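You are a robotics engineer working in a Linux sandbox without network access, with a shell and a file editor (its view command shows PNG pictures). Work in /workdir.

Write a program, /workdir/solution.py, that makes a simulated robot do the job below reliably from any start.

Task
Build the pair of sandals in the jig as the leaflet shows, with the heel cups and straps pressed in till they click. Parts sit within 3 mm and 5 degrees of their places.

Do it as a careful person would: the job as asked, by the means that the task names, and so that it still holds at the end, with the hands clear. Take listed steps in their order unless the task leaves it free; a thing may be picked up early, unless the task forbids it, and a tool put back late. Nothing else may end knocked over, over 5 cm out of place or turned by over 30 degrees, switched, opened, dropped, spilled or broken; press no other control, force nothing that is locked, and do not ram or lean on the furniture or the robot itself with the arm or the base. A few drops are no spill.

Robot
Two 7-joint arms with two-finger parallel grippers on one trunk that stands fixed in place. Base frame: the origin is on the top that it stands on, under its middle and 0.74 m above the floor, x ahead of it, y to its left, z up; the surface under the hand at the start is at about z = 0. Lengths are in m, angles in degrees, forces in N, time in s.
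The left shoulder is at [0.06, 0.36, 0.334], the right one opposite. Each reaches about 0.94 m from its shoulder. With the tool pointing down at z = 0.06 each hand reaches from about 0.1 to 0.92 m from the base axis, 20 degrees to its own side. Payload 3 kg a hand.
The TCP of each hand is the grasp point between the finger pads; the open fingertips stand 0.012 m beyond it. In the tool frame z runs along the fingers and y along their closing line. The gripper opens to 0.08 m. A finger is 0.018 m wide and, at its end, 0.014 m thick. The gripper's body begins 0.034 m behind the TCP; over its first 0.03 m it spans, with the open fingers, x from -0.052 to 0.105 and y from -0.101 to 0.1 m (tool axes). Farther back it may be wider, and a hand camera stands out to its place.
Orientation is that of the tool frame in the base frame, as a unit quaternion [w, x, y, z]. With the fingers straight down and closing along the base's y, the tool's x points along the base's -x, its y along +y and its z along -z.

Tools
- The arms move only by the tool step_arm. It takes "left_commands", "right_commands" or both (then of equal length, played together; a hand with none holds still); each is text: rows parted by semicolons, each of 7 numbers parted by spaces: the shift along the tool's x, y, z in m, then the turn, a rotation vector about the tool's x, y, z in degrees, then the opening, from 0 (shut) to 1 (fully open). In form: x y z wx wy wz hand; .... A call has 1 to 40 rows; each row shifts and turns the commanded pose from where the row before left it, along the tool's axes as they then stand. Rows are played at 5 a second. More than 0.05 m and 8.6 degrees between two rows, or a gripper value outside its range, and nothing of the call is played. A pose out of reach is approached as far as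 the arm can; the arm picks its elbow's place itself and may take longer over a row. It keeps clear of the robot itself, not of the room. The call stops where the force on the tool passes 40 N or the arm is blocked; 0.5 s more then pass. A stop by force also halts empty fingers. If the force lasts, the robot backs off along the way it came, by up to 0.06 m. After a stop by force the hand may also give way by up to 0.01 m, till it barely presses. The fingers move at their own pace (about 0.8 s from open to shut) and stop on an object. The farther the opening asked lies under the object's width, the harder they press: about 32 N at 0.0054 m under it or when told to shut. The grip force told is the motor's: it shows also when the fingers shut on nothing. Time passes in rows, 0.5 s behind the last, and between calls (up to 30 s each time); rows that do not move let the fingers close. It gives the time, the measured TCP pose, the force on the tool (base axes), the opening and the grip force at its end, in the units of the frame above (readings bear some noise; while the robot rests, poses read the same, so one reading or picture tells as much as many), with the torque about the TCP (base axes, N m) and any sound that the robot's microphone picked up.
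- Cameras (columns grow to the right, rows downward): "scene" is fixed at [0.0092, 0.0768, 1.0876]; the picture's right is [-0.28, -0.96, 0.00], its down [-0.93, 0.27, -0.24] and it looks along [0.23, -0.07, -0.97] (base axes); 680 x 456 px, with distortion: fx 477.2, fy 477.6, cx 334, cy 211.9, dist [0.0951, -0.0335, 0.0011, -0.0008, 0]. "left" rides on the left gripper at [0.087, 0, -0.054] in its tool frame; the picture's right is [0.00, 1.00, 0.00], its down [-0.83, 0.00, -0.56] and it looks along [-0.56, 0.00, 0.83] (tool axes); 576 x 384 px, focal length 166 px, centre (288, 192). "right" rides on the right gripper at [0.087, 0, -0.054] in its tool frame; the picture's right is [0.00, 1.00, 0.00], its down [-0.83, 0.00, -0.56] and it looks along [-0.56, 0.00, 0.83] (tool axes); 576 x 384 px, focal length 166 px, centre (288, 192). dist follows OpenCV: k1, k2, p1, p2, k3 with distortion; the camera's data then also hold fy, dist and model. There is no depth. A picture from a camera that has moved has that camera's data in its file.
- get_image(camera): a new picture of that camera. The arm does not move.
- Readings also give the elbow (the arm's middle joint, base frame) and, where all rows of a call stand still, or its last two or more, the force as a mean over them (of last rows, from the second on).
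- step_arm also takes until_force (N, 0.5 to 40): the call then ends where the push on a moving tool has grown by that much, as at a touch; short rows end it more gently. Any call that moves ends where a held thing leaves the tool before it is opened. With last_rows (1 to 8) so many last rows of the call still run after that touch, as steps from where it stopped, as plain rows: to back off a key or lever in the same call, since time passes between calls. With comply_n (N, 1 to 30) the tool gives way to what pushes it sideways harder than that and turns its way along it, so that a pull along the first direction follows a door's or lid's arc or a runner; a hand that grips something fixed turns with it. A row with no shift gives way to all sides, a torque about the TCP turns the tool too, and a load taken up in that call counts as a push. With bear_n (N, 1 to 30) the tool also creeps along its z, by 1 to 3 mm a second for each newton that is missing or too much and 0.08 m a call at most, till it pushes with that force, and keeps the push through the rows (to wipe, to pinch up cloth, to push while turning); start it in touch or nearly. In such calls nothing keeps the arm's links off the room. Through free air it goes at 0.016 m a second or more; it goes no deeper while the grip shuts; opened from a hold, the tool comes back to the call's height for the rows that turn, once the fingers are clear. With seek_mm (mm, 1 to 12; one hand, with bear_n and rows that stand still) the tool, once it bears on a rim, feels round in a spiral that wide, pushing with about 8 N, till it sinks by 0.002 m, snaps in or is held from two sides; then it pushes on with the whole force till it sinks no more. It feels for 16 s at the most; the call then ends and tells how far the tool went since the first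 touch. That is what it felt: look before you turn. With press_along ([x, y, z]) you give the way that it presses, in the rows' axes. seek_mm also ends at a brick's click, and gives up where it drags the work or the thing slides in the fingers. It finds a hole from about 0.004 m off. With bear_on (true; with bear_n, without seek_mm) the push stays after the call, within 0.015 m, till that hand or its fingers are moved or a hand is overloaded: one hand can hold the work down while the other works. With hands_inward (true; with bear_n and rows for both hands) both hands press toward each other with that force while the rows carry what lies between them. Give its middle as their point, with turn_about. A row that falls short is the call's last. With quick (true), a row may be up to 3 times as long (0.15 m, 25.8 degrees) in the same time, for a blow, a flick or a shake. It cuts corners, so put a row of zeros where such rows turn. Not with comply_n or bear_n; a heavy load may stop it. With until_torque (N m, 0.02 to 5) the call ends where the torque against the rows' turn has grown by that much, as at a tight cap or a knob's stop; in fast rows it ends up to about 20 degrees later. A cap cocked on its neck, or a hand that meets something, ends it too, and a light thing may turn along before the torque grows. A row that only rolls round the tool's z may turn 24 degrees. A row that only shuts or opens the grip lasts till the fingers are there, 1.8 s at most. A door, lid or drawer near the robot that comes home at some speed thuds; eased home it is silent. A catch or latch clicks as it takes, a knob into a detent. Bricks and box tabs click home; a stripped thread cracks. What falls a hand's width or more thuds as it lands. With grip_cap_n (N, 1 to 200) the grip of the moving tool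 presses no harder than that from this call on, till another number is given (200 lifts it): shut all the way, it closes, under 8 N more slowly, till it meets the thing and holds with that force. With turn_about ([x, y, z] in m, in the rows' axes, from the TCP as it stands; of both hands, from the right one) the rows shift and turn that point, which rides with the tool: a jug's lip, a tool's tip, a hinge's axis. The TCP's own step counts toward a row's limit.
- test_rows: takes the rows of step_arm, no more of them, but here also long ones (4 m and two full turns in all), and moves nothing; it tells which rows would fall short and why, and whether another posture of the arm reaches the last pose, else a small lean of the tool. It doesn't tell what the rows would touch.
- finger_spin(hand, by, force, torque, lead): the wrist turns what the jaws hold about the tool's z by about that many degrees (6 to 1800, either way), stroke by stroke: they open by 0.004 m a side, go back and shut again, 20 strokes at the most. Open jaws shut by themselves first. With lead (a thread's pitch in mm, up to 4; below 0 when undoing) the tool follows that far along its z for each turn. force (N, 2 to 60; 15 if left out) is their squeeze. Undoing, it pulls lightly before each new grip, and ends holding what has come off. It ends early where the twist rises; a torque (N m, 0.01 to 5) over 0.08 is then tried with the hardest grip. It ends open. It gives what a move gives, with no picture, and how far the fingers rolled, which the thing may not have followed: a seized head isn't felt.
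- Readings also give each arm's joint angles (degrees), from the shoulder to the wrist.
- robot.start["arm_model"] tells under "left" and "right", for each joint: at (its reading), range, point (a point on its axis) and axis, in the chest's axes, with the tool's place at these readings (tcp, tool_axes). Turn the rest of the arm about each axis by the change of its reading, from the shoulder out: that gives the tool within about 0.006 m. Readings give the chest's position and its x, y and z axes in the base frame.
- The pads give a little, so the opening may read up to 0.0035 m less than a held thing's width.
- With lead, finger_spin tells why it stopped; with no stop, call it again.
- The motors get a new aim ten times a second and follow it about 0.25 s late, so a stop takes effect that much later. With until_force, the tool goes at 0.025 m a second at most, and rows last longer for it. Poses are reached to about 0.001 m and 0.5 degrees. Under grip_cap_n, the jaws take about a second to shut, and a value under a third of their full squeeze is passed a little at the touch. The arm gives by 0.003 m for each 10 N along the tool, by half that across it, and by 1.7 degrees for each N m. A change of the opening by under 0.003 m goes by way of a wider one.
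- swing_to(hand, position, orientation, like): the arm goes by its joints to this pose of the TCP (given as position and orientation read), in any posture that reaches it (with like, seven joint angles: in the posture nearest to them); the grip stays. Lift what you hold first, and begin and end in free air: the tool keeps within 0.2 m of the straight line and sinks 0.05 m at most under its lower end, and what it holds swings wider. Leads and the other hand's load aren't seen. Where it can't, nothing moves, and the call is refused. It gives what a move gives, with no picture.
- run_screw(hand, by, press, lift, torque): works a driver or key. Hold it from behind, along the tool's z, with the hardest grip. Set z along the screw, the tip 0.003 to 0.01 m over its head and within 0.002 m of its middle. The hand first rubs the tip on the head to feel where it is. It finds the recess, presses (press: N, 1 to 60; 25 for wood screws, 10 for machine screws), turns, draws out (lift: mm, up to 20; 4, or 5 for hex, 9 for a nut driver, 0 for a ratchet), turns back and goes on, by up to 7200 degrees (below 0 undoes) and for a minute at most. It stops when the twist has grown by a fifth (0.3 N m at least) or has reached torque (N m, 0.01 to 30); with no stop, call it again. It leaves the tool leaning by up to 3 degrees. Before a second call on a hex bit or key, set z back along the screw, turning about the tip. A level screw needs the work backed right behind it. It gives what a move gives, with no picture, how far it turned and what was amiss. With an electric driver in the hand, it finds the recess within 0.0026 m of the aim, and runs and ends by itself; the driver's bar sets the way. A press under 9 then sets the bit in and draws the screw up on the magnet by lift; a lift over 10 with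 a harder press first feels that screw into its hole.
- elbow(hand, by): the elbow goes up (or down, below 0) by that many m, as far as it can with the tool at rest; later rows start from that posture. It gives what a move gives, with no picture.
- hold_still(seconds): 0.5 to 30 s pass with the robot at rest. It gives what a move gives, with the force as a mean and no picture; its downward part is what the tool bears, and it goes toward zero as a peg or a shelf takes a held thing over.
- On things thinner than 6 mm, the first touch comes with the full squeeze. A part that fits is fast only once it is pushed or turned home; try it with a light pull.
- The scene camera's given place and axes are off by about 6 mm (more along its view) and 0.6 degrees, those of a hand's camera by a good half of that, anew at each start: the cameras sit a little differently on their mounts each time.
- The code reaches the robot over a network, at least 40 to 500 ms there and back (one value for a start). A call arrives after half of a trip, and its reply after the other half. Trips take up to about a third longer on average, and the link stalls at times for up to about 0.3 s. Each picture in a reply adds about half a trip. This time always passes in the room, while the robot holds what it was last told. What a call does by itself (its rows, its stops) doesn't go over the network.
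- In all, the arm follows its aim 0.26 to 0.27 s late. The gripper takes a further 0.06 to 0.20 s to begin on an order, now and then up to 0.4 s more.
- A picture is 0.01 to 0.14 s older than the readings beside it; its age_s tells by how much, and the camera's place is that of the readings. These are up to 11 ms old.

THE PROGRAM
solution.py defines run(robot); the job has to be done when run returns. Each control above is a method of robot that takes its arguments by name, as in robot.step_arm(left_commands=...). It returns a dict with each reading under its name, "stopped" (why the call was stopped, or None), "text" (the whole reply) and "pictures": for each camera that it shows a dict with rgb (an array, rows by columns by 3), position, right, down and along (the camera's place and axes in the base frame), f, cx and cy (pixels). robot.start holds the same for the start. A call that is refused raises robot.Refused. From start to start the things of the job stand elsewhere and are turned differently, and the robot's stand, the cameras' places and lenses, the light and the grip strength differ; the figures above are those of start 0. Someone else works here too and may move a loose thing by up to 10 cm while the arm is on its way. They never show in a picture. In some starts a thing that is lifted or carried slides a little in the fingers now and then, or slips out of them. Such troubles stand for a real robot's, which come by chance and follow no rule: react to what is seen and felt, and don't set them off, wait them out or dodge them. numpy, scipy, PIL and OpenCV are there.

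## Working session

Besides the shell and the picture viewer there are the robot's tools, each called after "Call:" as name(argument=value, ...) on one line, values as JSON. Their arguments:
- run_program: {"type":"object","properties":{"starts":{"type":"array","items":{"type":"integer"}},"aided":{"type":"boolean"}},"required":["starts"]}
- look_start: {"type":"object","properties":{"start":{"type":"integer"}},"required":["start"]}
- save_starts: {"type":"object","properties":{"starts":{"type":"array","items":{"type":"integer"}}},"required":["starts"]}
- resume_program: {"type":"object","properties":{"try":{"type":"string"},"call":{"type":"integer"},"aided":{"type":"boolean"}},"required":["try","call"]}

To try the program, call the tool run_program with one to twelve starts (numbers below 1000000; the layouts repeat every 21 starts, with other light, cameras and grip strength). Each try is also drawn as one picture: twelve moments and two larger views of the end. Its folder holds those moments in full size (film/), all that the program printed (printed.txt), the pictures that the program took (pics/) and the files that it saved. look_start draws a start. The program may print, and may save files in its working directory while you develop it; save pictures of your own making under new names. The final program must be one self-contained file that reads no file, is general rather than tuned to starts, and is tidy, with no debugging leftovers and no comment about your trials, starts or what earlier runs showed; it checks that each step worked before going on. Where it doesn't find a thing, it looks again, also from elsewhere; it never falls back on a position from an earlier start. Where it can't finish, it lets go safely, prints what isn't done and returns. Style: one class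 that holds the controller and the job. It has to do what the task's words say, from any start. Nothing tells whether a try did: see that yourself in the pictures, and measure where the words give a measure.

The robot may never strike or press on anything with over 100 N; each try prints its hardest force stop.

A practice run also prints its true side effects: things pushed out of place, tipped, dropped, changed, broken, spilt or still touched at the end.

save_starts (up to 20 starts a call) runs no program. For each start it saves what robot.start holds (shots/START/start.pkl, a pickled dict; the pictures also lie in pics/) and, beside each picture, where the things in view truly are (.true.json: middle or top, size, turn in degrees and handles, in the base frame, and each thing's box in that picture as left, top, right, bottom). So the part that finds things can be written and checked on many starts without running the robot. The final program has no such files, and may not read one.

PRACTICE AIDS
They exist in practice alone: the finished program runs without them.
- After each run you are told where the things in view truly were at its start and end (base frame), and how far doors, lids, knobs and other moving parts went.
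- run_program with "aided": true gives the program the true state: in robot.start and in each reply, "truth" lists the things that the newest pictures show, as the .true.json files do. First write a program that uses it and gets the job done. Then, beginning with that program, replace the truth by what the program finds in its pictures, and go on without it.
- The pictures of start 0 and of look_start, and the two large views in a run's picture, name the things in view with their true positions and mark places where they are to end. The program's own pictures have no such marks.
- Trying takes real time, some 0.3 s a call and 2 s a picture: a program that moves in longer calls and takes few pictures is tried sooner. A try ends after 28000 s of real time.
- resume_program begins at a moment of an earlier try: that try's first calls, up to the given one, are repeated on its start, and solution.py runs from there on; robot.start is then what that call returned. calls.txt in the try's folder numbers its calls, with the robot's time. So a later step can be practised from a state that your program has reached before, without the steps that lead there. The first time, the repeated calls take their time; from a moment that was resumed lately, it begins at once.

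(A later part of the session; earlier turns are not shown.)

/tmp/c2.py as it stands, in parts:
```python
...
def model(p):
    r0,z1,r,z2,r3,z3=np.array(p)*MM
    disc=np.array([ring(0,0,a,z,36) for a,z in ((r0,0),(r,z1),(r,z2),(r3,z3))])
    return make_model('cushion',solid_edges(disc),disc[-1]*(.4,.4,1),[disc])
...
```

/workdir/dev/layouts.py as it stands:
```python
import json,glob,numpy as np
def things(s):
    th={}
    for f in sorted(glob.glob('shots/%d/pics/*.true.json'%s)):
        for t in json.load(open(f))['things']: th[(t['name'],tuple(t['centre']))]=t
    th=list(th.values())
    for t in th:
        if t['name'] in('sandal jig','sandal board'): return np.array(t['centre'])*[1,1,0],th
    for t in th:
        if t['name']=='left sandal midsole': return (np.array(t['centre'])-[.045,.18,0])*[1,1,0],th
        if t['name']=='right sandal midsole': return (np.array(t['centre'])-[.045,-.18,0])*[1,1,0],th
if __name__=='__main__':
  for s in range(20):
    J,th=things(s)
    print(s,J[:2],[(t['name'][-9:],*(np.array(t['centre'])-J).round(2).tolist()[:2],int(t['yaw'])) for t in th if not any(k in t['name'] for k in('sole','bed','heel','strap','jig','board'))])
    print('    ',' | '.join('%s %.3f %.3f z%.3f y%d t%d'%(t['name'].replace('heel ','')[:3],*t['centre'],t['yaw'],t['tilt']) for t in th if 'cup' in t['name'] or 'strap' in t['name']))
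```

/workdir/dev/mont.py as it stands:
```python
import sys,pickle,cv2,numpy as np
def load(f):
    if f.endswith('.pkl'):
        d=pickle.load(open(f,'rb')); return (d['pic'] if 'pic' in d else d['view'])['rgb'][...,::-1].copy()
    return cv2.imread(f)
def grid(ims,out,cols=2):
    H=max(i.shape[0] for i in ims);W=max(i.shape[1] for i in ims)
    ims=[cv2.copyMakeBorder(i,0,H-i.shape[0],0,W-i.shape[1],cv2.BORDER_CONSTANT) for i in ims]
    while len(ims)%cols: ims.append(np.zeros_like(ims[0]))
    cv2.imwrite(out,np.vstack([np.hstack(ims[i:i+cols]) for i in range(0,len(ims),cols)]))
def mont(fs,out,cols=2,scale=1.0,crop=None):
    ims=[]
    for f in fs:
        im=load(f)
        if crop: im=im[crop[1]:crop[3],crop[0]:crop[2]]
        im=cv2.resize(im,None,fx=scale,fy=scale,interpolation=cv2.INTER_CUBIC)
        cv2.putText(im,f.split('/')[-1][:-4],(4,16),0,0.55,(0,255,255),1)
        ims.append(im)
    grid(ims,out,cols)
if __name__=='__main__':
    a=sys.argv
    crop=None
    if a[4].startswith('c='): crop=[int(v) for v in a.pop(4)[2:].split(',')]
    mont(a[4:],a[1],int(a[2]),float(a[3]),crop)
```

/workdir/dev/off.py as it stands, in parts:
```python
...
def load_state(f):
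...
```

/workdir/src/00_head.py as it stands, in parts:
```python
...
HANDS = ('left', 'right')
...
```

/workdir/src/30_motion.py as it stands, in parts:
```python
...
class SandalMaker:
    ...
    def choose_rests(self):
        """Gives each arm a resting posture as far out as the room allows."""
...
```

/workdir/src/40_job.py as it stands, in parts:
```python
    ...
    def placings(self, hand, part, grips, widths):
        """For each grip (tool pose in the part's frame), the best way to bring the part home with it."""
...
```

```bash
cd /workdir; sed -n 290,570p src/40_job.py; cat dev/off.py dev/p.sh dev/guard.py dev/sub.py
```

```text
        """Opens the fingers a little and draws them back."""
        self.held[hand] = None
        self.set_fingers(hand, self.width(hand) + LOOSE + .002)
        self.glide(hand, self.aim[hand] @ shift(z=-BACK), .005, until_force=10)

    def align(self, hand, tool):
        """Brings the tool to a pose near by, as exactly as the arm can."""
        wish = tool
        for _ in range(3):
            if not self.swing(hand, wish):
                self.glide(hand, wish, .002, until_force=5)
            miss = tool[:3, 3] - self.tool(hand)[:3, 3]
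            self.note('align', miss * 1e3, gap(tool, self.tool(hand))[1])
            if norm(miss) < .0007:
                return
            wish = shift(*miss * .7) @ wish

    def offer(self, giver, part):
        """Holds a part out so that the other hand can take it with a grip that gets it home."""
        taker, grasps, grip = OTHER[giver], part.model.grasps, inv(part.in_hand)
        costs = grasps.costs + part.failures + self.placings(taker, part, grasps.tools, grasps.widths).costs
        offers, count = [], 1500
        for index in self.next_grips(part, grip, part.width + LOOSE + .002, costs)[:5]:
            poses = np.tile(np.eye(4), (count, 1, 1))
            poses[:, :3, :3] = Rotation.random(count, random_state=self.rng).as_matrix()
            poses[:, :3, 3] = self.rng.uniform((.2, -.1, .11), (.38, .1, .24), (count, 3))
            tools = {giver: poses @ grip, taker: poses @ grasps.tools[index]}
            lean = sum(np.maximum(tools[hand][:, :3, 2] @ unit(np.array([0, SIDE[hand], .7])), -.8) for hand in HANDS)
            keep = np.argsort(lean)[:150]
            for hand in HANDS:
                keep = keep[self.hand_gap(hand, tools[hand][keep], WIDEST, part, alone=True) > .035][:70]
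            (giving, first), (taking, second) = (self.postures(hand, tools[hand][keep], READY, True) for hand in tools)
            between = ball_gaps(forward(giver, giving)[1], RADII, forward(taker, taking)[1], RADII)
            total = (costs[index] + first + second + 200 * poses[keep, 2, 3] + 3000 * np.maximum(.04 - between, 0)
                     + np.where(between < .015, np.inf, 0))
            offers += [offer for offer in zip(total, giving) if offer[0] < np.inf]
        self.note('offers', len(offers), min([offer[0] for offer in offers], default=None))
        if not offers:
            self.set_down(giver)
            raise RuntimeError('the %s could not be handed over' % part.kind)
        self.park(taker)
        self.travel(giver, min(offers, key=lambda offer: offer[0])[1])
        part.sure = False

    def set_down(self, hand):
        """Puts a sole back where it lay, or a small part on a free spot of the table."""
        part, count = self.held[hand], 400
        self.park(OTHER[hand])
        if part.kind in SOLES:
            tools = (part.rest @ inv(part.in_hand))[None]
        else:
            tools = np.array([turn('z', yaw) @ self.tool(hand) for yaw in self.rng.uniform(0, 360, count)])
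            tools[:, :2, 3] = self.rng.uniform((.13, -.3), (.5, .3), (count, 2))
            tools[:, 2, 3] -= self.lowest(hand, tools)
            gaps = self.hand_gap(hand, shift(z=.025) @ tools, WIDEST, load=self.load(hand))
            tools = tools[gaps > min(gaps.max() - .002, .02)]
        joints, costs = self.postures(hand, shift(z=.05) @ tools)
        if not any(self.travel(hand, joints[i], False) for i in np.argsort(costs)[:3] if costs[i] < np.inf):
            raise RuntimeError('there is no room to put the %s down' % part.kind)
        self.glide(hand, shift(z=-.052) @ self.aim[hand], .003, until_force=3)
        self.release(hand)
        part.sure = False

    # ------------------------------------------------------------ building

    def measure(self, hand, part):
        """Measures a held part and what it is to go on in the same two pictures."""
        views = [self.picture(camera) for camera in HANDS]
        if not (self.follow(part, views) or self.refit(part, views)):
            self.locate(part)
            raise RuntimeError('the %s has moved in the fingers' % part.kind)
        footbed = self.part('footbed', part.side)
        if not (self.check_jig(views) if part.kind in SOLES else self.follow(footbed, views, SEATED, .5)):
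            self.locate_jig(OTHER[hand])
            raise RuntimeError('the place for the %s is not where it was' % part.kind)

    def height(self, part):
        return (inv(self.seat(part)) @ part.pose)[2, 3]

    def place(self, hand, part, plan):
        """Lines a held part up over its seat, with the other hand watching, and lowers it in."""
        watcher, entry, twin, early = OTHER[hand], ENTRY[part.kind], plan.twins[0], plan.early[0]

        def tool_at(height):
            return self.seat(part) @ shift(z=height) @ twin @ inv(part.in_hand)

        self.park(watcher)
        self.travel(hand, plan.joints[0])
        seen = [SimpleNamespace(pose=self.tool(hand) @ LENS)]
        watched = np.vstack([apply(self.seat(part) @ shift(z=up), part.model.cloud[::4]) for up in (.02, entry + HOVER)])
        for attempt in range(3):
            seen.append(self.look(watcher, watched, .16, seen, 55, 20, .035))
            for _ in range(3):
                self.measure(hand, part)
                if self.way_gap(hand, tool_at(early)[None], np.array([part.width + LOOSE]), part, True)[0] < -.001:
                    raise RuntimeError('the %s has turned in the fingers' % part.kind)
                if apart(part.model, part.pose, self.seat(part) @ shift(z=entry + .003)) < .0009:
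                    break
                self.align(hand, tool_at(entry + .003))
            if (self.thread if part.kind in PEGGED else self.lower)(hand, part, early):
                break
            self.glide(hand, shift(z=entry + .01 - self.height(part)) @ self.aim[hand], .004, until_force=20)
        else:
            self.set_down(hand)
            raise RuntimeError('the %s does not go in' % part.kind)
        if part.kind in PEGGED and not early:
            self.push(hand, part, (0, 0, -self.height(part) - .004), 15)
        self.release(hand)
        self.inspect(part, self.seat(part) @ twin)

    def sink(self, hand, part, height, force):
        """Lowers a held part till it meets something. Returns how high over its seat it then is."""
        stopped = self.glide(hand, shift(z=height - self.height(part)) @ self.aim[hand], .002, until_force=force)
        self.note('lowered', stopped, self.height(part) * 1e3, (inv(self.seat(part)) @ part.pose)[:2, 3] * 1e3, self.state[hand + '_force'], self.heard)
        return self.height(part) if stopped else height

    def lower(self, hand, part, early):
        """Lowers a sole or a cushion into its seat, gently at first. Returns whether it can be let go."""
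        forces = (4, 8, 12) if part.kind in SOLES else (4,)
        return any(self.sink(hand, part, 0, force) < max(early + .005, .0075) for force in forces)

    def thread(self, hand, part, early):
        """Lowers a part's pegs through the soles, feeling for the holes in each. Returns whether they went in."""
        x, y, _ = SEATS[part.kind]
        probes = {kind: [np.zeros(3), *ring(0, 0, .0014, 0, 6)[[0, 3, 1, 4, 2, 5]]] for kind in SOLES}
        force = 4
        while (height := self.sink(hand, part, early, force)) > early + .0025:
            kind = 'footbed' if height > PEG - .0025 else 'midsole' if height > PEG - .0095 else 'outsole'
            if not probes[kind]:
                return False
            holes = self.part(kind, part.side).pose @ shift(x, y * SIDE[part.side])
            aside = (holes[:3, 3] + probes[kind].pop(0) - part.pose[:3, 3]) * (1, 1, 0)
            self.glide(hand, shift(z=.002) @ self.aim[hand])
            self.glide(hand, shift(*np.clip(aside, -.003, .003)) @ self.aim[hand], .001, until_force=6)
            force = 7
        return True

    def inspect(self, part, seat):
        """Checks with both cameras that a part that was let go of lies in its seat, or finds how else it lies."""
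        views, left_at = [self.picture(camera) for camera in HANDS], part.pose
        part.pose = seat
        part.sure = self.follow(part, views, SEATED, .55 if part.pressed else .65)
        if not part.sure:
            part.pose = left_at
            part.sure = self.follow(part, views, FREE, .65)

    def push(self, hand, part, way, force):
        """Pushes a part home and listens for its click."""
        stopped = self.glide(hand, shift(*way) @ self.aim[hand], .001, until_force=force)
        part.pressed = part.pressed or self.clicks() > part.clicks_before
        self.note('pushed', stopped, self.height(part) * 1e3, self.state[hand + '_force'], self.heard)

    def clicks(self):
        return self.heard.count('snap') + self.heard.count('click')

    def press(self, part):
        """Presses a part that stands in its holes home, with shut fingers."""
        seat = self.seat(part)
        tools = np.array([seat @ shift(*part.model.top) @ turn('z', yaw) @ DOWN @ shift(z=-TIP)
                          for yaw in range(0, 360, 20)])
        options = []
        for hand in HANDS:
            above = shift(z=self.height(part) + .012) @ tools[self.way_gap(hand, tools, np.zeros(18), part, True) > .002]
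            joints, costs = self.postures(hand, above, self.joints(hand), True)
            options += [(cost, hand, posture) for cost, posture in zip(costs, joints) if cost < np.inf]
        if not options:
            raise RuntimeError('there is no room to press the %s' % part.kind)
        _, hand, posture = min(options, key=lambda option: option[0])
        self.set_fingers(hand, 0)
        if self.clearance(hand, posture[None])[0] < .005 or gap(self.tool(hand), forward(hand, posture)[0])[0] > .05:
            self.park(OTHER[hand])
        self.travel(hand, posture)
        part.sure = False

        def standing():
            return (inv(seat) @ self.tool(hand) @ shift(z=TIP))[2, 3] - part.model.top[2]

        self.glide(hand, shift(z=-standing() - .001) @ self.aim[hand], .002, until_force=3)
        self.note('touched', standing() * 1e3)
        if part.kind in PEGGED:
            self.push(hand, part, (0, 0, -standing() - .004), 15)
            if not part.pressed and standing() < .002:
                self.push(hand, part, (0, 0, -.009), 28)
                part.pressed = part.pressed or standing() < .001
        elif standing() > .0015:
            inward = unit((seat[:3, 3] - part.pose[:3, 3] + .015 * part.pose[:3, 2]) * (1, 1, 0))
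            self.push(hand, part, .004 * inward - (0, 0, .003), 7)
        else:
            part.pressed = True
        self.note('standing', standing() * 1e3)
        self.glide(hand, shift(z=.04) @ self.aim[hand], .01)
        self.set_fingers(hand, .05)
        self.inspect(part, seat)

    def is_home(self, part):
        return (part.sure and not self.holder(part) and apart(part.model, part.pose, self.seat(part)) < .003
                and (part.pressed or part.kind in SOLES))

    def is_started(self, part):
        """Whether all of a part's pegs stand in their holes, or a cushion lies at least partly in its own."""
        if part.kind not in PEGGED:
            return part.kind == 'cushion' and apart(part.model, part.pose, self.seat(part)) < .008
        tips = apply(inv(twins(part.model, self.seat(part))) @ part.pose, part.model.tips) - part.model.tips
        return ((norm(tips[..., :2], axis=-1) < .003) & (tips[..., 2] < PEG - .003)).all(1).any()

    def complete(self, part):
        """Does whatever a part needs next until it is seen to be home."""
        part.clicks_before = self.clicks()
        self.refused = {hand: postures[:1] for hand, postures in self.refused.items()}
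        for _ in range(30):
            try:
                holder = self.holder(part)
                plan = holder and self.placings(holder, part, inv(part.in_hand)[None], np.array([part.width]))
                if holder and plan.costs[0] < np.inf:
                    self.place(holder, part, plan)
                elif holder:
                    self.offer(holder, part)
                    self.locate(part)
                    self.pick(part)
                elif not part.sure or not part.known:
                    self.locate(part)
                    part.sure = True
                elif self.is_home(part):
                    return
                elif self.is_started(part):
                    self.press(part)
                else:
                    self.pick(part)
            except (RuntimeError, self.robot.Refused) as trouble:
                print('Trying again: %s.' % trouble)
                self.back_off()
        raise RuntimeError('the %s %s would not go home' % (part.side, part.kind))

    def back_off(self):
        """Draws the hands out of tight places."""
        for hand in sorted(HANDS, key=lambda hand: self.held[hand] is not None):
            if self.clearance(hand, self.joints(hand)[None])[0] < .01:
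                self.aim[hand] = self.tool(hand)
                if self.held[hand]:
                    self.glide(hand, shift(z=.03) @ self.aim[hand], .005, until_force=15)
                else:
                    self.release(hand)

    def prepare(self):
        self.find_jig()
        self.choose_rests()
        for hand in HANDS:
            self.park(hand)
        views = self.calibrate()
        for part in sorted(self.parts, key=lambda part: part.kind == 'heel cup'):
            self.search(part, views)

    def build(self):
        for kind in STEPS:
            pair = [self.part(kind, side) for side in HANDS]
            if kind not in SOLES and all(part.known for part in pair) and pair[0].pose[1, 3] < pair[1].pose[1, 3]:
                pair[0].side, pair[1].side = HANDS[::-1]
            for part in pair:
                part.sure = part.sure or part.known and kind not in PEGGED
                self.complete(part)
                print('The %s %s is in place.' % (part.side, kind))

    def run(self):
        try:
            self.prepare()
            self.build()
        except (RuntimeError, self.robot.Refused) as trouble:
            print('Stopped: %s.' % trouble)
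            print('Not done: %s.' % ', '.join('%s %s' % (part.side, part.kind) for part in self.parts
                                               if self.jig is None or not self.is_home(part)))
        for hand in HANDS if self.jig is not None else ():
            try:
                if self.held[hand]:
                    self.set_down(hand)
                self.park(hand)
            except (RuntimeError, self.robot.Refused) as trouble:
                print('The %s hand is not clear: %s.' % (hand, trouble))


def run(robot):
    SandalMaker(robot).run()
# offline harness
import sys,glob,pickle,time,os
sys.path.insert(0,'dev')
exec(''.join(open(f).read() for f in sorted(glob.glob('src/*.py'))))
from mont import grid
np.set_printoptions(precision=2,suppress=True,linewidth=170)
def get_models():
    st=max(os.path.getmtime('src/10_things.py'),os.path.getmtime('src/00_head.py'))
    if os.path.exists('/tmp/models.pkl') and os.path.getmtime('/tmp/models.pkl')>st: return pickle.load(open('/tmp/models.pkl','rb'))
    m=make_models(); pickle.dump(m,open('/tmp/models.pkl','wb')); return m
def loadv(f):
    d=pickle.load(open(f,'rb')); v=SimpleNamespace(**d['view']); v.rgb=v.rgb.astype(np.float32); v.masks={}
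    if 'covers' not in vars(v): v.covers=np.full(v.rgb.shape[:2],np.inf,np.float32)
    v.d=d; v.name=f.split('/')[-1][:-4]; return v
def loadall(run,pat): return [loadv(f) for f in sorted(glob.glob('%s/%s.pkl'%(run,pat)))]
RUNS=sorted(glob.glob('runs/01[34]_*'))
def draw(v,items,S=3,half=60,centre=None,gamma=.7,text=''):
    if centre is None: centre=apply(items[0][1],items[0][0].middle[None])[0]
    if half: 
        u0=np.clip(np.round(project(v,np.array(centre))).astype(int)-half,0,v.size-2*half); im=v.rgb[u0[1]:u0[1]+2*half,u0[0]:u0[0]+2*half,::-1]
    else: u0=np.zeros(2); im=v.rgb[...,::-1]
    im=cv2.resize((255*(np.clip(im,0,255)/255.)**gamma).astype(np.uint8),None,fx=S,fy=S,interpolation=cv2.INTER_CUBIC)
    for model,pose in items:
        for q in (outline(v,model,pose)[2]-u0+.5)*S-.5: cv2.circle(im,tuple(np.round(q*16).astype(int)),9,(0,255,0),-1,cv2.LINE_AA,4)
    cv2.putText(im,text,(3,14),0,.45,(0,255,255),1)
    return im
import json
def pic(f,mount=np.zeros(6)):
    d=json.load(open(f[:-4]+'.json')); d['rgb']=cv2.imread(f)[...,::-1].copy()
    v=make_view(d,(),f.split('_')[-1][:-4]); v.pose=v.given@nudge(np.array(mount)); v.name=f.split('/')[-1][:-4]; return v
def load_state(f):
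    global make_models
    ms=get_models(); mm=make_models; make_models=lambda: ms
    s=SandalMaker(SimpleNamespace(start=pickle.load(open('shots/0/start.pkl','rb')))); make_models=mm
    keep=pickle.load(open(f,'rb'))
    for p,k in zip(s.parts,keep.pop('parts')):
        k.pop('failures'); vars(p).update(k)
    r=keep.pop('readings',None); vars(s).update(keep)
    if r: s.state.update(r)
    else:
        for h in HANDS: put(s,h,READY)
    s.note=lambda *a,**k: print(*a)
    return s
def put(s,h,q):
    t=forward(h,q)[0]; x,y,z,w=Rotation.from_matrix(t[:3,:3]).as_quat()
    s.state.update({h+'_joint angles':list(q),h+'_position':list(t[:3,3]),h+'_orientation':[w,x,y,z]}); s.aim[h]=t
def loadf(f):
    d=pickle.load(open(f,'rb')); vs=[]
    for v in d['views']:
        v=SimpleNamespace(**v); v.rgb=v.rgb.astype(np.float32); v.masks={}; v.covers=np.full(v.rgb.shape[:2],np.inf,np.float32); vs.append(v)
    return d,vs
#!/bin/bash
# p.sh run_dir : compact log
grep -v "align\|^  File\|^    [a-z~^_]\|^   *[~^]" /workdir/runs/$1/printed.txt | grep -v "step_arm stopped=stopped in row .*changed by.*heard=None" | sed 's/the force on the tool changed by as much as */F /; s/ fit / /; s/stopped in row/row/; s/  */ /g; s/\[ /[/g; s/snap\( snap\)*$/S/' | cut -c1-${2:-170}


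import os as _os, sys as _sys, threading as _th, time as _time, signal as _sig
_inner = run
def run(robot):
    def ring(*a): raise SystemError('WATCHDOG')
    def bark(): print('WATCHDOG hard', flush=True); _os._exit(3)
    try: _sig.signal(_sig.SIGALRM, ring); _sig.alarm(LIMIT_S)
    except ValueError as e: print('no alarm', e)
    t = _th.Timer(LIMIT_S + 40, bark); t.daemon = True; t.start(); t0 = _time.time()
    try: _inner(robot)
    except SystemError as e: print("DEV STOP", e)
    finally: t.cancel(); print('real %.0f s, cpu %.0f s' % (_time.time() - t0, _time.process_time()))
import re
T='/workdir/src/10_things.py';V='/workdir/src/20_vision.py';M='/workdir/src/30_motion.py';J='/workdir/src/40_job.py';H='/workdir/src/00_head.py';L='/workdir/dev/log.py'
def sub(f,a,b,n=1):
    s=open(f).read(); assert s.count(a)>=1,(f,a)
    if n==1: assert s.count(a)==1,(f,a,s.count(a))
    open(f,'w').write(s.replace(a,b))
def swap(f,name,new):
    """replace a whole def (method or function)"""
    s=open(f).read(); m=re.search(r'^( *)def %s\('%name,s,re.M); assert m,name
    ind=m.group(1); e=re.search(r'\n\n+(?=%s\S|\Z)'%(' {0,%d}'%len(ind)),s[m.start():])
    # skip blank lines inside the body
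    pos=m.start(); 
    for e in re.finditer(r'\n\n+(?= {0,%d}\S)|\n*\Z'%len(ind),s[pos:]): break
    open(f,'w').write(s[:pos]+new.strip('\n')+s[pos+e.start():])
```

```bash
cd /workdir; ls runs/025_start8 | head -80; ls runs/025_start8/film
```

```text
calls.txt
f001.jpg
f002.jpg
f003.jpg
f004.jpg
f005.jpg
f006.jpg
f007.jpg
f008.jpg
f009.jpg
f010.jpg
f011.jpg
f012.jpg
f013.jpg
f014.jpg
f015.jpg
f016.jpg
f017.jpg
f018.jpg
f019.jpg
f020.jpg
f021.jpg
f022.jpg
f023.jpg
f024.jpg
f025.jpg
f026.jpg
f027.jpg
f028.jpg
f029.jpg
f030.jpg
f031.jpg
f032.jpg
f032.pkl
f033.jpg
f034.jpg
f034.pkl
f035.jpg
f036.jpg
f037.jpg
f037.pkl
f038.jpg
f039.jpg
f040.jpg
f041.jpg
f042.jpg
f043.jpg
f044.jpg
f045.jpg
f046.jpg
f047.jpg
film
film.png
pics
printed.txt
solution.py
state_408.pkl
state_465.pkl
state_502.pkl
state_545.pkl
00_603s.png
01_635s.png
02_670s.png
03_749s.png
04_789s.png
05_836s.png
06_881s.png
07_931s.png
08_981s.png
09_1090s.png
10_1148s.png
11_1178s.png
```

View /workdir/runs/025_start8/film.png

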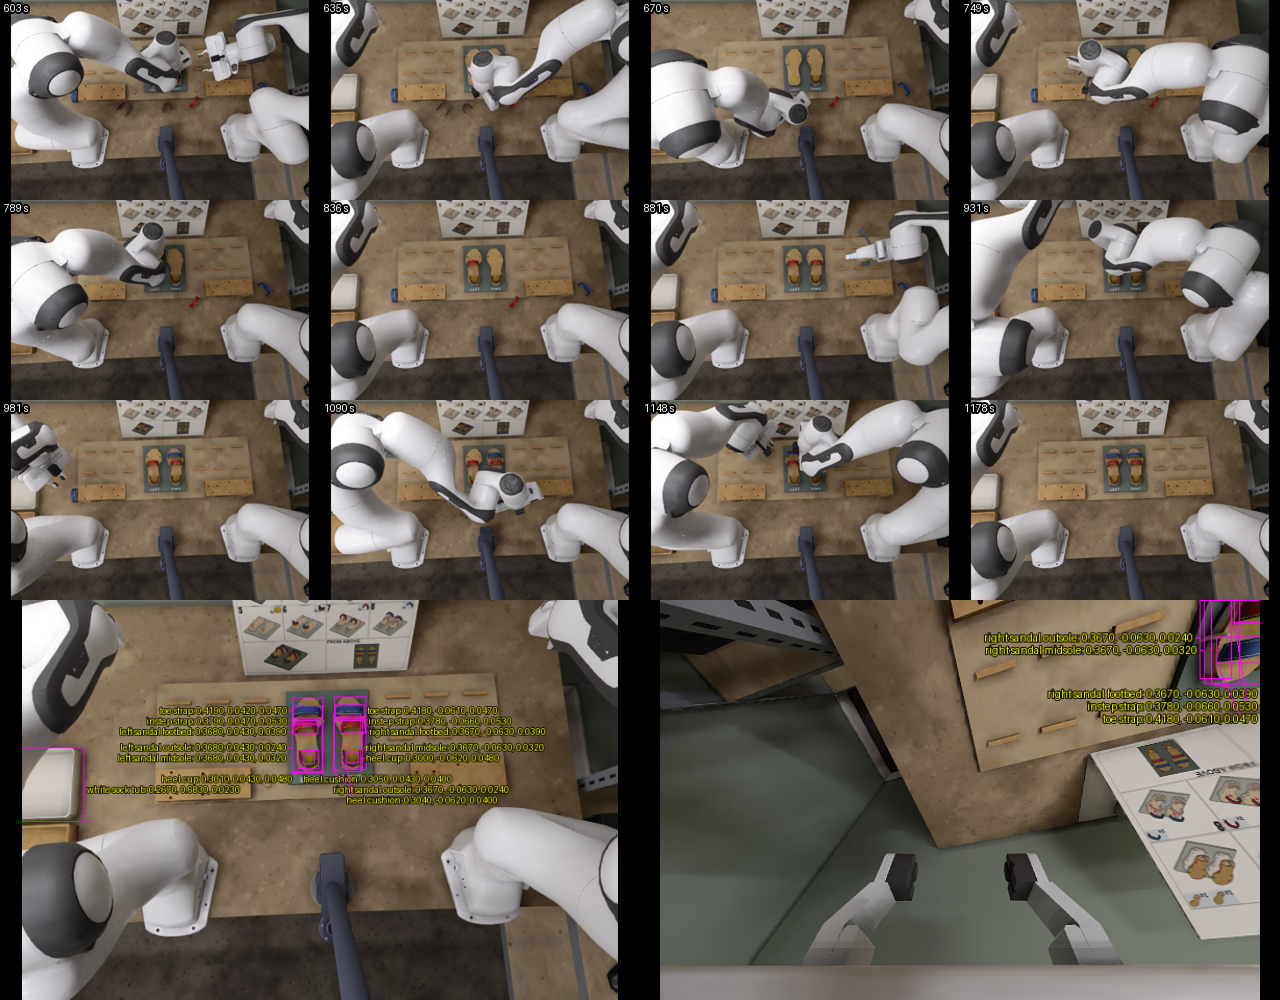

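```bash
cd /workdir; dev/p.sh 025_start8 190 | sed -n '/==== left toe/,$p' | head -80; python3 dev/layouts.py 2>/dev/null | head -60
```

```text
==== left toe strap from call 545
 976 c552 f029 left toe strap 0.8333 doubt 0.4871 moved 0.3579 [-123.2 437. 17.9 0.2 0.2 -87.1]
 976 c552 pick plan left 196 952.2 onward inf width 0.02 tool z [-0.5006 -0.0212 -0.8654]
 984 c556 f030 left toe strap 0.8406 doubt 0.8557 moved 0.5941 [-123.2 437.3 17.8 0.1 0.1 -87.5]
 990 c559 gripped left 0.0196 0.02 [-0.0007 -0.0009 -0.0001 0.0019 -0.0018 -0.0016] [-0.8, -0.5, 0.1]
 994 c562 f031 left toe strap 0.8633 doubt 1.158 moved 0.8003 [-122.9 437.8 81.3 -0.7 -0.5 -87.6]
 994 c562 offers 0 None
Trying again: the toe strap could not be handed over.
 offer:1502 <- complete:1679
 1023 c575 f032 left toe strap 0.1022 doubt 1.199 moved 10.67 [-230.1 145.5 13.4 -2.8 12. -139.1]
 1023 c575 f033 left toe strap 0.7348 doubt 0.3964 moved 61.73 [-238.7 133.6 9.8 108.8 31.1 -109.3]
 1023 c575 pick plan right 382 336.4 onward inf width 0.004877 tool z [-0.004 -0.0047 -1. ]
 1042 c581 f034 left toe strap 0.5814 doubt 0.5474 moved 1.047 [-239.5 134. 9.3 108.8 31.1 -109. ]
 1050 c586 gripped right 0.005 0.004877 [0.0005 -0.0002 0.0009 -0.0007 0.0015 0.0002] [0.2, 0.4, -0.5]
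 1054 c589 f035 left toe strap 0.7713 doubt 0.556 moved 1.701 [-240.9 133.3 73.9 107.9 31.9 -109.2]
 1054 c589 offers 0 None
Trying again: the toe strap could not be handed over.
 offer:1502 <- complete:1679
 1084 c602 f036 left toe strap 0.6995 doubt 0.3818 moved 1.776 [-208.7 96. 9.7 97.1 46.5 -96.8]
 1084 c602 pick plan left 406 339.1 onward inf width 0.004889 tool z [-0. 0.006 -1. ]
 1093 c606 f037 left toe strap 0.6166 doubt 0.5771 moved 0.4908 [-208.9 96.2 9.5 96.8 46.1 -96.9]
 1098 c609 gripped left 0.0056 0.004889 [-0.0007 -0.0004 -0.0009 0.0011 -0.0049 -0. ] [0.2, -0.2, 1.1]
 1103 c612 f038 left toe strap 0.8032 doubt 0.5581 moved 1.785 [-209.3 95.1 71.6 95.9 46.5 -96.7]
 1103 c612 offers 121 212.9
 1115 c618 f039 left toe strap 0.7673 doubt 0.2726 moved 0.5657 [-112. 30.1 193.4 -8.6 96.6 -43.3]
 1115 c618 pick plan right 349 156.9 onward 81.89 width 0.02 tool z [-0.8081 0.5838 -0.0783]
 1124 c623 f040 left toe strap 0.7563 doubt 0.3405 moved 0.1121 [-112. 30. 193.4 -8.6 96.7 -43.2]
 1130 c626 gripped right 0.0198 0.02 [-0.0003 -0.0001 0.0009 -0.0015 0.002 -0.0007] [0.5, 0.4, 1.6]
 1133 c629 f041 left toe strap 0.6586 doubt 1.353 moved 1.835 [-112.3 30.7 191.8 -8.6 96.5 -43.2]
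 1147 c638 f042 left toe strap 0.7098 doubt 0.4478 moved 2.309 [51.6 49.6 76.7 -0.7 -0.4 -0.4]
 1147 c638 f043 left footbed 0.7891 doubt 0.2786 moved 1.062 [2.3 53. 35.9 -0.1 -0. -0.7]
 1150 c641 f044 left toe strap 0.6945 doubt 0.5332 moved 0.2887 [54.2 50.4 61.9 -0.2 -0. -0.8]
 1150 c641 f045 left footbed 0.7435 doubt 0.318 moved 0.2464 [2.3 53.1 36. -0. 0. -0.7]
 1153 c642 lowered None 11.22 [0.1583 0.0204] [1.3, -0.4, 0.3] S
 1157 c646 f046 left toe strap 0.728 doubt 0.4761 moved 1.87 [53.2 52. 42. -0.1 -0. -1.1]
 c651 step_arm stopped=row 8 (right hand): F heard=S
 1168 c651 touched 1.083
 1170 c652 pushed None 0.9692 [-2.0, -2.1, 10.3] S
 1170 c652 standing 0.4826
 1173 c656 f047 left toe strap 0.7412 doubt 0.4205 moved 1.586 [53.2 52.2 41.2 -0. -0. -0.9]
The left toe strap is in place.
real 556 s, cpu 103 s
0 [ 0.367 -0.11 ] [('l leaflet', 0.28, 0.01, -91)]
     cup 0.185 0.177 z0.025 y-174 t0 | ins 0.166 0.259 z0.010 y-131 t90 | toe 0.436 0.333 z0.023 y83 t0 | cup 0.193 -0.343 z0.027 y108 t19 | ins 0.193 -0.195 z0.015 y0 t79 | toe 0.383 -0.574 z0.023 y6 t0
1 [ 0.367 -0.01 ] [('l leaflet', 0.27, 0.01, -91)]
     cup 0.184 0.213 z0.025 y-31 t0 | ins 0.198 0.008 z0.016 y0 t82 | toe 0.255 0.473 z0.023 y-15 t0 | cup 0.209 -0.477 z0.025 y-113 t0 | ins 0.181 -0.099 z0.010 y-92 t90 | toe 0.191 -0.347 z0.023 y175 t0
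2 [ 0.367 -0.01 ] [('l leaflet', 0.28, -0.01, -91)]
     cup 0.212 0.458 z0.025 y-114 t0 | ins 0.328 0.498 z0.010 y51 t90 | toe 0.178 0.378 z0.010 y-10 t90 | cup 0.163 -0.126 z0.025 y102 t0 | ins 0.179 -0.223 z0.010 y-68 t90 | toe 0.189 -0.413 z0.013 y180 t76
3 [ 0.367 -0.11 ] [('l leaflet', 0.27, 0.0, -90)]
     cup 0.167 -0.132 z0.025 y-92 t0 | ins 0.174 -0.032 z0.010 y102 t90 | toe 0.199 0.341 z0.023 y157 t0 | cup 0.197 -0.573 z0.025 y-69 t0 | ins 0.132 -0.176 z0.010 y-7 t90 | toe 0.147 -0.451 z0.023 y121 t0
4 [0.367 0.09 ] []
     cup 0.157 0.452 z0.025 y48 t0 | ins 0.389 0.545 z0.030 y-133 t1 | toe 0.185 0.204 z0.015 y-11 t93 | cup 0.377 -0.368 z0.025 y-151 t0 | ins 0.183 -0.209 z0.030 y83 t1 | toe 0.172 -0.286 z0.023 y-32 t0
5 [0.367 0.09 ] [('l leaflet', 0.27, -0.02, -91)]
     cup 0.184 0.092 z0.025 y62 t0 | ins 0.306 0.534 z0.015 y116 t94 | cup 0.315 -0.395 z0.025 y-159 t0 | ins 0.132 -0.135 z0.010 y-30 t90 | toe 0.195 -0.019 z0.016 y0 t99
6 [ 0.367 -0.01 ] [('l leaflet', 0.27, 0.0, -90)]
     cup 0.186 0.309 z0.025 y-50 t0 | ins 0.202 0.019 z0.030 y178 t1 | toe 0.185 0.146 z0.024 y-131 t176 | cup 0.182 -0.176 z0.025 y-149 t0 | ins 0.325 -0.489 z0.010 y105 t90
7 [ 0.367 -0.06 ] [('l leaflet', 0.28, -0.02, -90)]
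     cup 0.162 0.070 z0.025 y133 t0 | ins 0.172 0.202 z0.010 y-32 t90 | toe 0.221 0.402 z0.015 y-129 t94 | cup 0.465 -0.517 z0.025 y12 t0 | ins 0.147 -0.139 z0.010 y-51 t90
8 [ 0.367 -0.01 ] [('l leaflet', 0.27, 0.0, -90)]
     cup 0.169 -0.010 z0.025 y-167 t0 | ins 0.174 0.193 z0.010 y-74 t90 | toe 0.243 0.427 z0.023 y93 t0 | cup 0.188 -0.289 z0.025 y19 t0 | ins 0.189 -0.147 z0.030 y-130 t1 | toe 0.242 -0.484 z0.023 y118 t0
9 [ 0.367 -0.06 ] [('l leaflet', 0.28, 0.02, -91)]
     cup 0.153 0.001 z0.020 y78 t90 | ins 0.170 0.272 z0.010 y-101 t90 | toe 0.229 0.397 z0.011 y76 t92 | cup 0.173 -0.043 z0.025 y146 t0 | ins 0.169 -0.172 z0.010 y-86 t90 | toe 0.285 -0.478 z0.029 y-180 t11
10 [ 0.367 -0.11 ] [('l leaflet', 0.27, 0.0, -90)]
     cup 0.175 0.179 z0.025 y-90 t0 | ins 0.167 0.037 z0.010 y-15 t90 | toe 0.176 0.285 z0.010 y-85 t90 | cup 0.153 -0.095 z0.025 y-85 t0 | ins 0.253 -0.591 z0.010 y121 t90 | toe 0.166 -0.483 z0.023 y-52 t0
11 [0.367 0.09 ] [('l leaflet', 0.28, 0.01, -89)]
     cup 0.184 0.415 z0.025 y166 t0 | ins 0.182 0.113 z0.010 y14 t90 | toe 0.225 0.565 z0.023 y67 t0 | cup 0.174 -0.076 z0.025 y12 t0 | ins 0.155 -0.241 z0.010 y144 t90 | toe 0.138 -0.166 z0.010 y175 t90
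12 [0.367 0.09 ] [('l leaflet', 0.27, 0.0, -90)]
     ins 0.180 0.335 z0.010 y-130 t90 | toe 0.159 0.487 z0.023 y-14 t0 | cup 0.363 -0.385 z0.025 y-63 t0 | ins 0.191 -0.263 z0.020 y0 t49 | toe 0.154 -0.065 z0.023 y36 t0
13 [0.367 0.09 ] [('l leaflet', 0.27, 0.01, -91)]
     cup 0.251 0.320 z0.036 y0 t0 | ins 0.195 0.134 z0.015 y0 t77 | toe 0.189 0.299 z0.023 y28 t179 | cup 0.233 -0.367 z0.025 y-129 t0 | ins 0.157 -0.112 z0.010 y124 t90 | toe 0.191 -0.005 z0.023 y30 t0
14 [ 0.367 -0.11 ] [('l leaflet', 0.27, 0.0, -90)]
     cup 0.152 0.081 z0.025 y-148 t0 | ins 0.183 -0.071 z0.010 y-86 t90 | toe 0.214 0.355 z0.023 y114 t0 | cup 0.194 -0.202 z0.025 y142 t0 | ins 0.239 -0.565 z0.030 y-41 t1 | toe 0.178 -0.544 z0.023 y11 t0
15 [ 0.367 -0.01 ] [('l leaflet', 0.27, 0.0, -90)]
     cup 0.181 0.403 z0.025 y119 t0 | ins 0.201 0.480 z0.010 y-32 t90 | cup 0.183 -0.290 z0.020 y71 t90 | ins 0.176 -0.112 z0.010 y-63 t90 | toe 0.181 -0.178 z0.023 y-30 t0
16 [0.367 0.04 ] [('l leaflet', 0.27, -0.05, -88)]
     cup 0.176 0.157 z0.025 y166 t0 | ins 0.165 0.058 z0.010 y87 t90 | toe 0.183 0.383 z0.023 y34 t0 | cup 0.443 -0.416 z0.025 y113 t0 | ins 0.224 -0.395 z0.011 y-122 t92 | toe 0.149 -0.164 z0.023 y-54 t0
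17 [ 0.367 -0.11 ] [('l leaflet', 0.28, 0.01, -89)]
     cup 0.205 -0.167 z0.028 y-178 t17 | ins 0.140 0.024 z0.010 y-41 t90 | toe 0.155 0.187 z0.023 y124 t0 | cup 0.414 -0.581 z0.025 y161 t0 | ins 0.276 -0.589 z0.010 y114 t90 | toe 0.169 -0.466 z0.010 y72 t90
18 [ 0.367 -0.11 ] [('l leaflet', 0.27, 0.11, -89)]
     cup 0.174 -0.158 z0.025 y162 t0 | ins 0.228 0.341 z0.011 y79 t91 | toe 0.349 0.346 z0.023 y119 t0 | cup 0.179 -0.085 z0.025 y-106 t0 | ins 0.306 -0.567 z0.015 y111 t94
19 [ 0.317 -0.01 ] [('l leaflet', 0.27, -0.14, -90)]
     cup 0.201 0.220 z0.036 y0 t0 | ins 0.153 0.122 z0.015 y38 t93 | toe 0.121 0.228 z0.010 y150 t90 | cup 0.222 -0.464 z0.025 y90 t0 | ins 0.121 -0.116 z0.010 y99 t90 | toe 0.110 -0.196 z0.023 y-112 t0
```

```bash
cd /workdir; export OMP_NUM_THREADS=1 OPENBLAS_NUM_THREADS=1; cat > /tmp/t1.py <<'E'
exec(open('dev/off.py').read())
s=load_state('runs/025_start8/state_545.pkl'); s.choose_rests()
p=[p for p in s.parts if p.kind=='toe strap' and p.side=='left'][0]
g=p.model.grasps; print(len(g.costs))
t=time.time()
on={h:s.placings(h,p,g.tools,g.widths) for h in HANDS}; print(time.time()-t)
for h in HANDS:
    ok=np.flatnonzero(np.isfinite(on[h].costs)); print(h,len(ok))
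    for i in ok[np.argsort((on[h].costs+g.costs)[ok])][:60]:
        print('  ',i,'%.0f %.0f'%(on[h].costs[i],g.costs[i]),'early',on[h].early[i],'w %.3f'%g.widths[i],'at',g.tools[i,:3,3]*1e3,'z',g.tools[i,:3,2],'y',g.tools[i,:3,1])
E
python3 /tmp/t1.py | head -130; dev/p.sh 025_start8 190 | sed -n '/==== right toe/,/==== left toe/p' | head -40
```

```text
628
2.921032190322876
left 16
   627 20 25 early 0.0 w 0.065 at [ 0.   0.  17.5] z [ 0.  0. -1.] y [ 0. -1.  0.]
   626 20 25 early 0.0 w 0.065 at [ 0.   0.  17.5] z [ 0.  0. -1.] y [0. 1. 0.]
   348 80 28 early 0.011 w 0.020 at [  0.   -30.97  19.33] z [ 0.    0.26 -0.97] y [1. 0. 0.]
   55 80 28 early 0.011 w 0.020 at [ 0.   30.97 19.33] z [ 0.   -0.26 -0.97] y [-1. -0.  0.]
   346 81 28 early 0.011 w 0.020 at [  0.   -29.41  19.54] z [ 0. -0. -1.] y [1. 0. 0.]
   57 81 28 early 0.011 w 0.020 at [ 0.   29.41 19.54] z [ 0. -0. -1.] y [-1. -0.  0.]
   59 85 28 early 0.011 w 0.020 at [ 0.   27.86 19.33] z [ 0.    0.26 -0.97] y [-1. -0. -0.]
   344 85 28 early 0.011 w 0.020 at [  0.   -27.86  19.33] z [ 0.   -0.26 -0.97] y [1. 0. 0.]
   350 91 28 early 0.011 w 0.020 at [  0.   -32.41  18.73] z [ 0.    0.5  -0.87] y [1. 0. 0.]
   53 91 28 early 0.011 w 0.020 at [ 0.   32.41 18.73] z [ 0.   -0.5  -0.87] y [-1. -0.  0.]
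   58 100 28 early 0.011 w 0.020 at [ 0.   27.86 19.33] z [ 0.    0.26 -0.97] y [1. 0. 0.]
   345 100 28 early 0.011 w 0.020 at [  0.   -27.86  19.33] z [ 0.   -0.26 -0.97] y [-1. -0.  0.]
   56 113 28 early 0.011 w 0.020 at [ 0.   29.41 19.54] z [ 0. -0. -1.] y [1. 0. 0.]
   347 113 28 early 0.011 w 0.020 at [  0.   -29.41  19.54] z [ 0. -0. -1.] y [-1. -0.  0.]
   54 129 28 early 0.011 w 0.020 at [ 0.   30.97 19.33] z [ 0.   -0.26 -0.97] y [1. 0. 0.]
   349 129 28 early 0.011 w 0.020 at [  0.   -30.97  19.33] z [ 0.    0.26 -0.97] y [-1. -0. -0.]
right 16
   626 23 25 early 0.0 w 0.065 at [ 0.   0.  17.5] z [ 0.  0. -1.] y [0. 1. 0.]
   627 23 25 early 0.0 w 0.065 at [ 0.   0.  17.5] z [ 0.  0. -1.] y [ 0. -1.  0.]
   56 81 28 early 0.011 w 0.020 at [ 0.   29.41 19.54] z [ 0. -0. -1.] y [1. 0. 0.]
   347 81 28 early 0.011 w 0.020 at [  0.   -29.41  19.54] z [ 0. -0. -1.] y [-1. -0.  0.]
   54 82 28 early 0.011 w 0.020 at [ 0.   30.97 19.33] z [ 0.   -0.26 -0.97] y [1. 0. 0.]
   349 82 28 early 0.011 w 0.020 at [  0.   -30.97  19.33] z [ 0.    0.26 -0.97] y [-1. -0. -0.]
   345 82 28 early 0.011 w 0.020 at [  0.   -27.86  19.33] z [ 0.   -0.26 -0.97] y [-1. -0.  0.]
   58 82 28 early 0.011 w 0.020 at [ 0.   27.86 19.33] z [ 0.    0.26 -0.97] y [1. 0. 0.]
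   55 99 28 early 0.011 w 0.020 at [ 0.   30.97 19.33] z [ 0.   -0.26 -0.97] y [-1. -0.  0.]
   348 99 28 early 0.011 w 0.020 at [  0.   -30.97  19.33] z [ 0.    0.26 -0.97] y [1. 0. 0.]
   350 105 28 early 0.011 w 0.020 at [  0.   -32.41  18.73] z [ 0.    0.5  -0.87] y [1. 0. 0.]
   53 105 28 early 0.011 w 0.020 at [ 0.   32.41 18.73] z [ 0.   -0.5  -0.87] y [-1. -0.  0.]
   57 123 28 early 0.011 w 0.020 at [ 0.   29.41 19.54] z [ 0. -0. -1.] y [-1. -0.  0.]
   346 123 28 early 0.011 w 0.020 at [  0.   -29.41  19.54] z [ 0. -0. -1.] y [1. 0. 0.]
   59 130 28 early 0.011 w 0.020 at [ 0.   27.86 19.33] z [ 0.    0.26 -0.97] y [-1. -0. -0.]
   344 130 28 early 0.011 w 0.020 at [  0.   -27.86  19.33] z [ 0.   -0.26 -0.97] y [1. 0. 0.]
==== right toe strap from call 502
 892 c509 f020 right toe strap 0.8128 doubt 0.6903 moved 1.615 [-124.6 -473.5 18.6 -0.3 -1.5 118. ]
 892 c509 pick plan right 350 136.5 onward 68.24 width 0.02 tool z [-0.429 -0.2206 -0.876 ]
 902 c513 f021 right toe strap 0.7876 doubt 0.6217 moved 0.5883 [-124.6 -473.8 18.1 -0.3 -1.5 118.1]
 909 c517 gripped right 0.0197 0.02 [0.0003 -0.0014 -0.0006 -0.0001 0.0032 -0.001 ] [-0.3, 0.2, 0.7]
 913 c520 f022 right toe strap 0.8739 doubt 1.366 moved 0.7988 [-124.6 -473.9 81.9 0.7 -0.8 117.6]
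 936 c528 f023 right toe strap 0.8007 doubt 1.417 moved 0.8929 [51.2 -51.1 77.8 0.1 0.9 179.8]
 936 c528 f024 right footbed 0.6895 doubt 0.4457 moved 1.402 [0.4 -52.9 36.1 0.2 -0.1 -0.2]
 939 c531 f025 right toe strap 0.8085 doubt 1.434 moved 0.857 [52.5 -51.6 62.1 0. -0.6 179.8]
 939 c531 f026 right footbed 0.6492 doubt 0.4675 moved 0.2139 [0.5 -53.1 36.1 0.2 0. -0.2]
 944 c532 lowered None 5.901 [0.1382 0.2796] [0.4, -0.3, -0.4] S
 948 c536 f027 right toe strap 0.7586 doubt 0.4681 moved 0.5554 [52.4 -51.2 41.2 -0. -0.4 179.6]
 c540 step_arm stopped=row 7 (right hand): F heard=S
 955 c540 touched 0.815
 957 c541 pushed None 0.09189 [-3.1, -2.8, 10.2] S
 957 c541 standing 0.4147
 960 c545 f028 right toe strap 0.7077 doubt 0.4986 moved 0.7723 [52.1 -50.9 41.4 0.3 -0. -0.1]
The right toe strap is in place.
==== left toe strap from call 545
```

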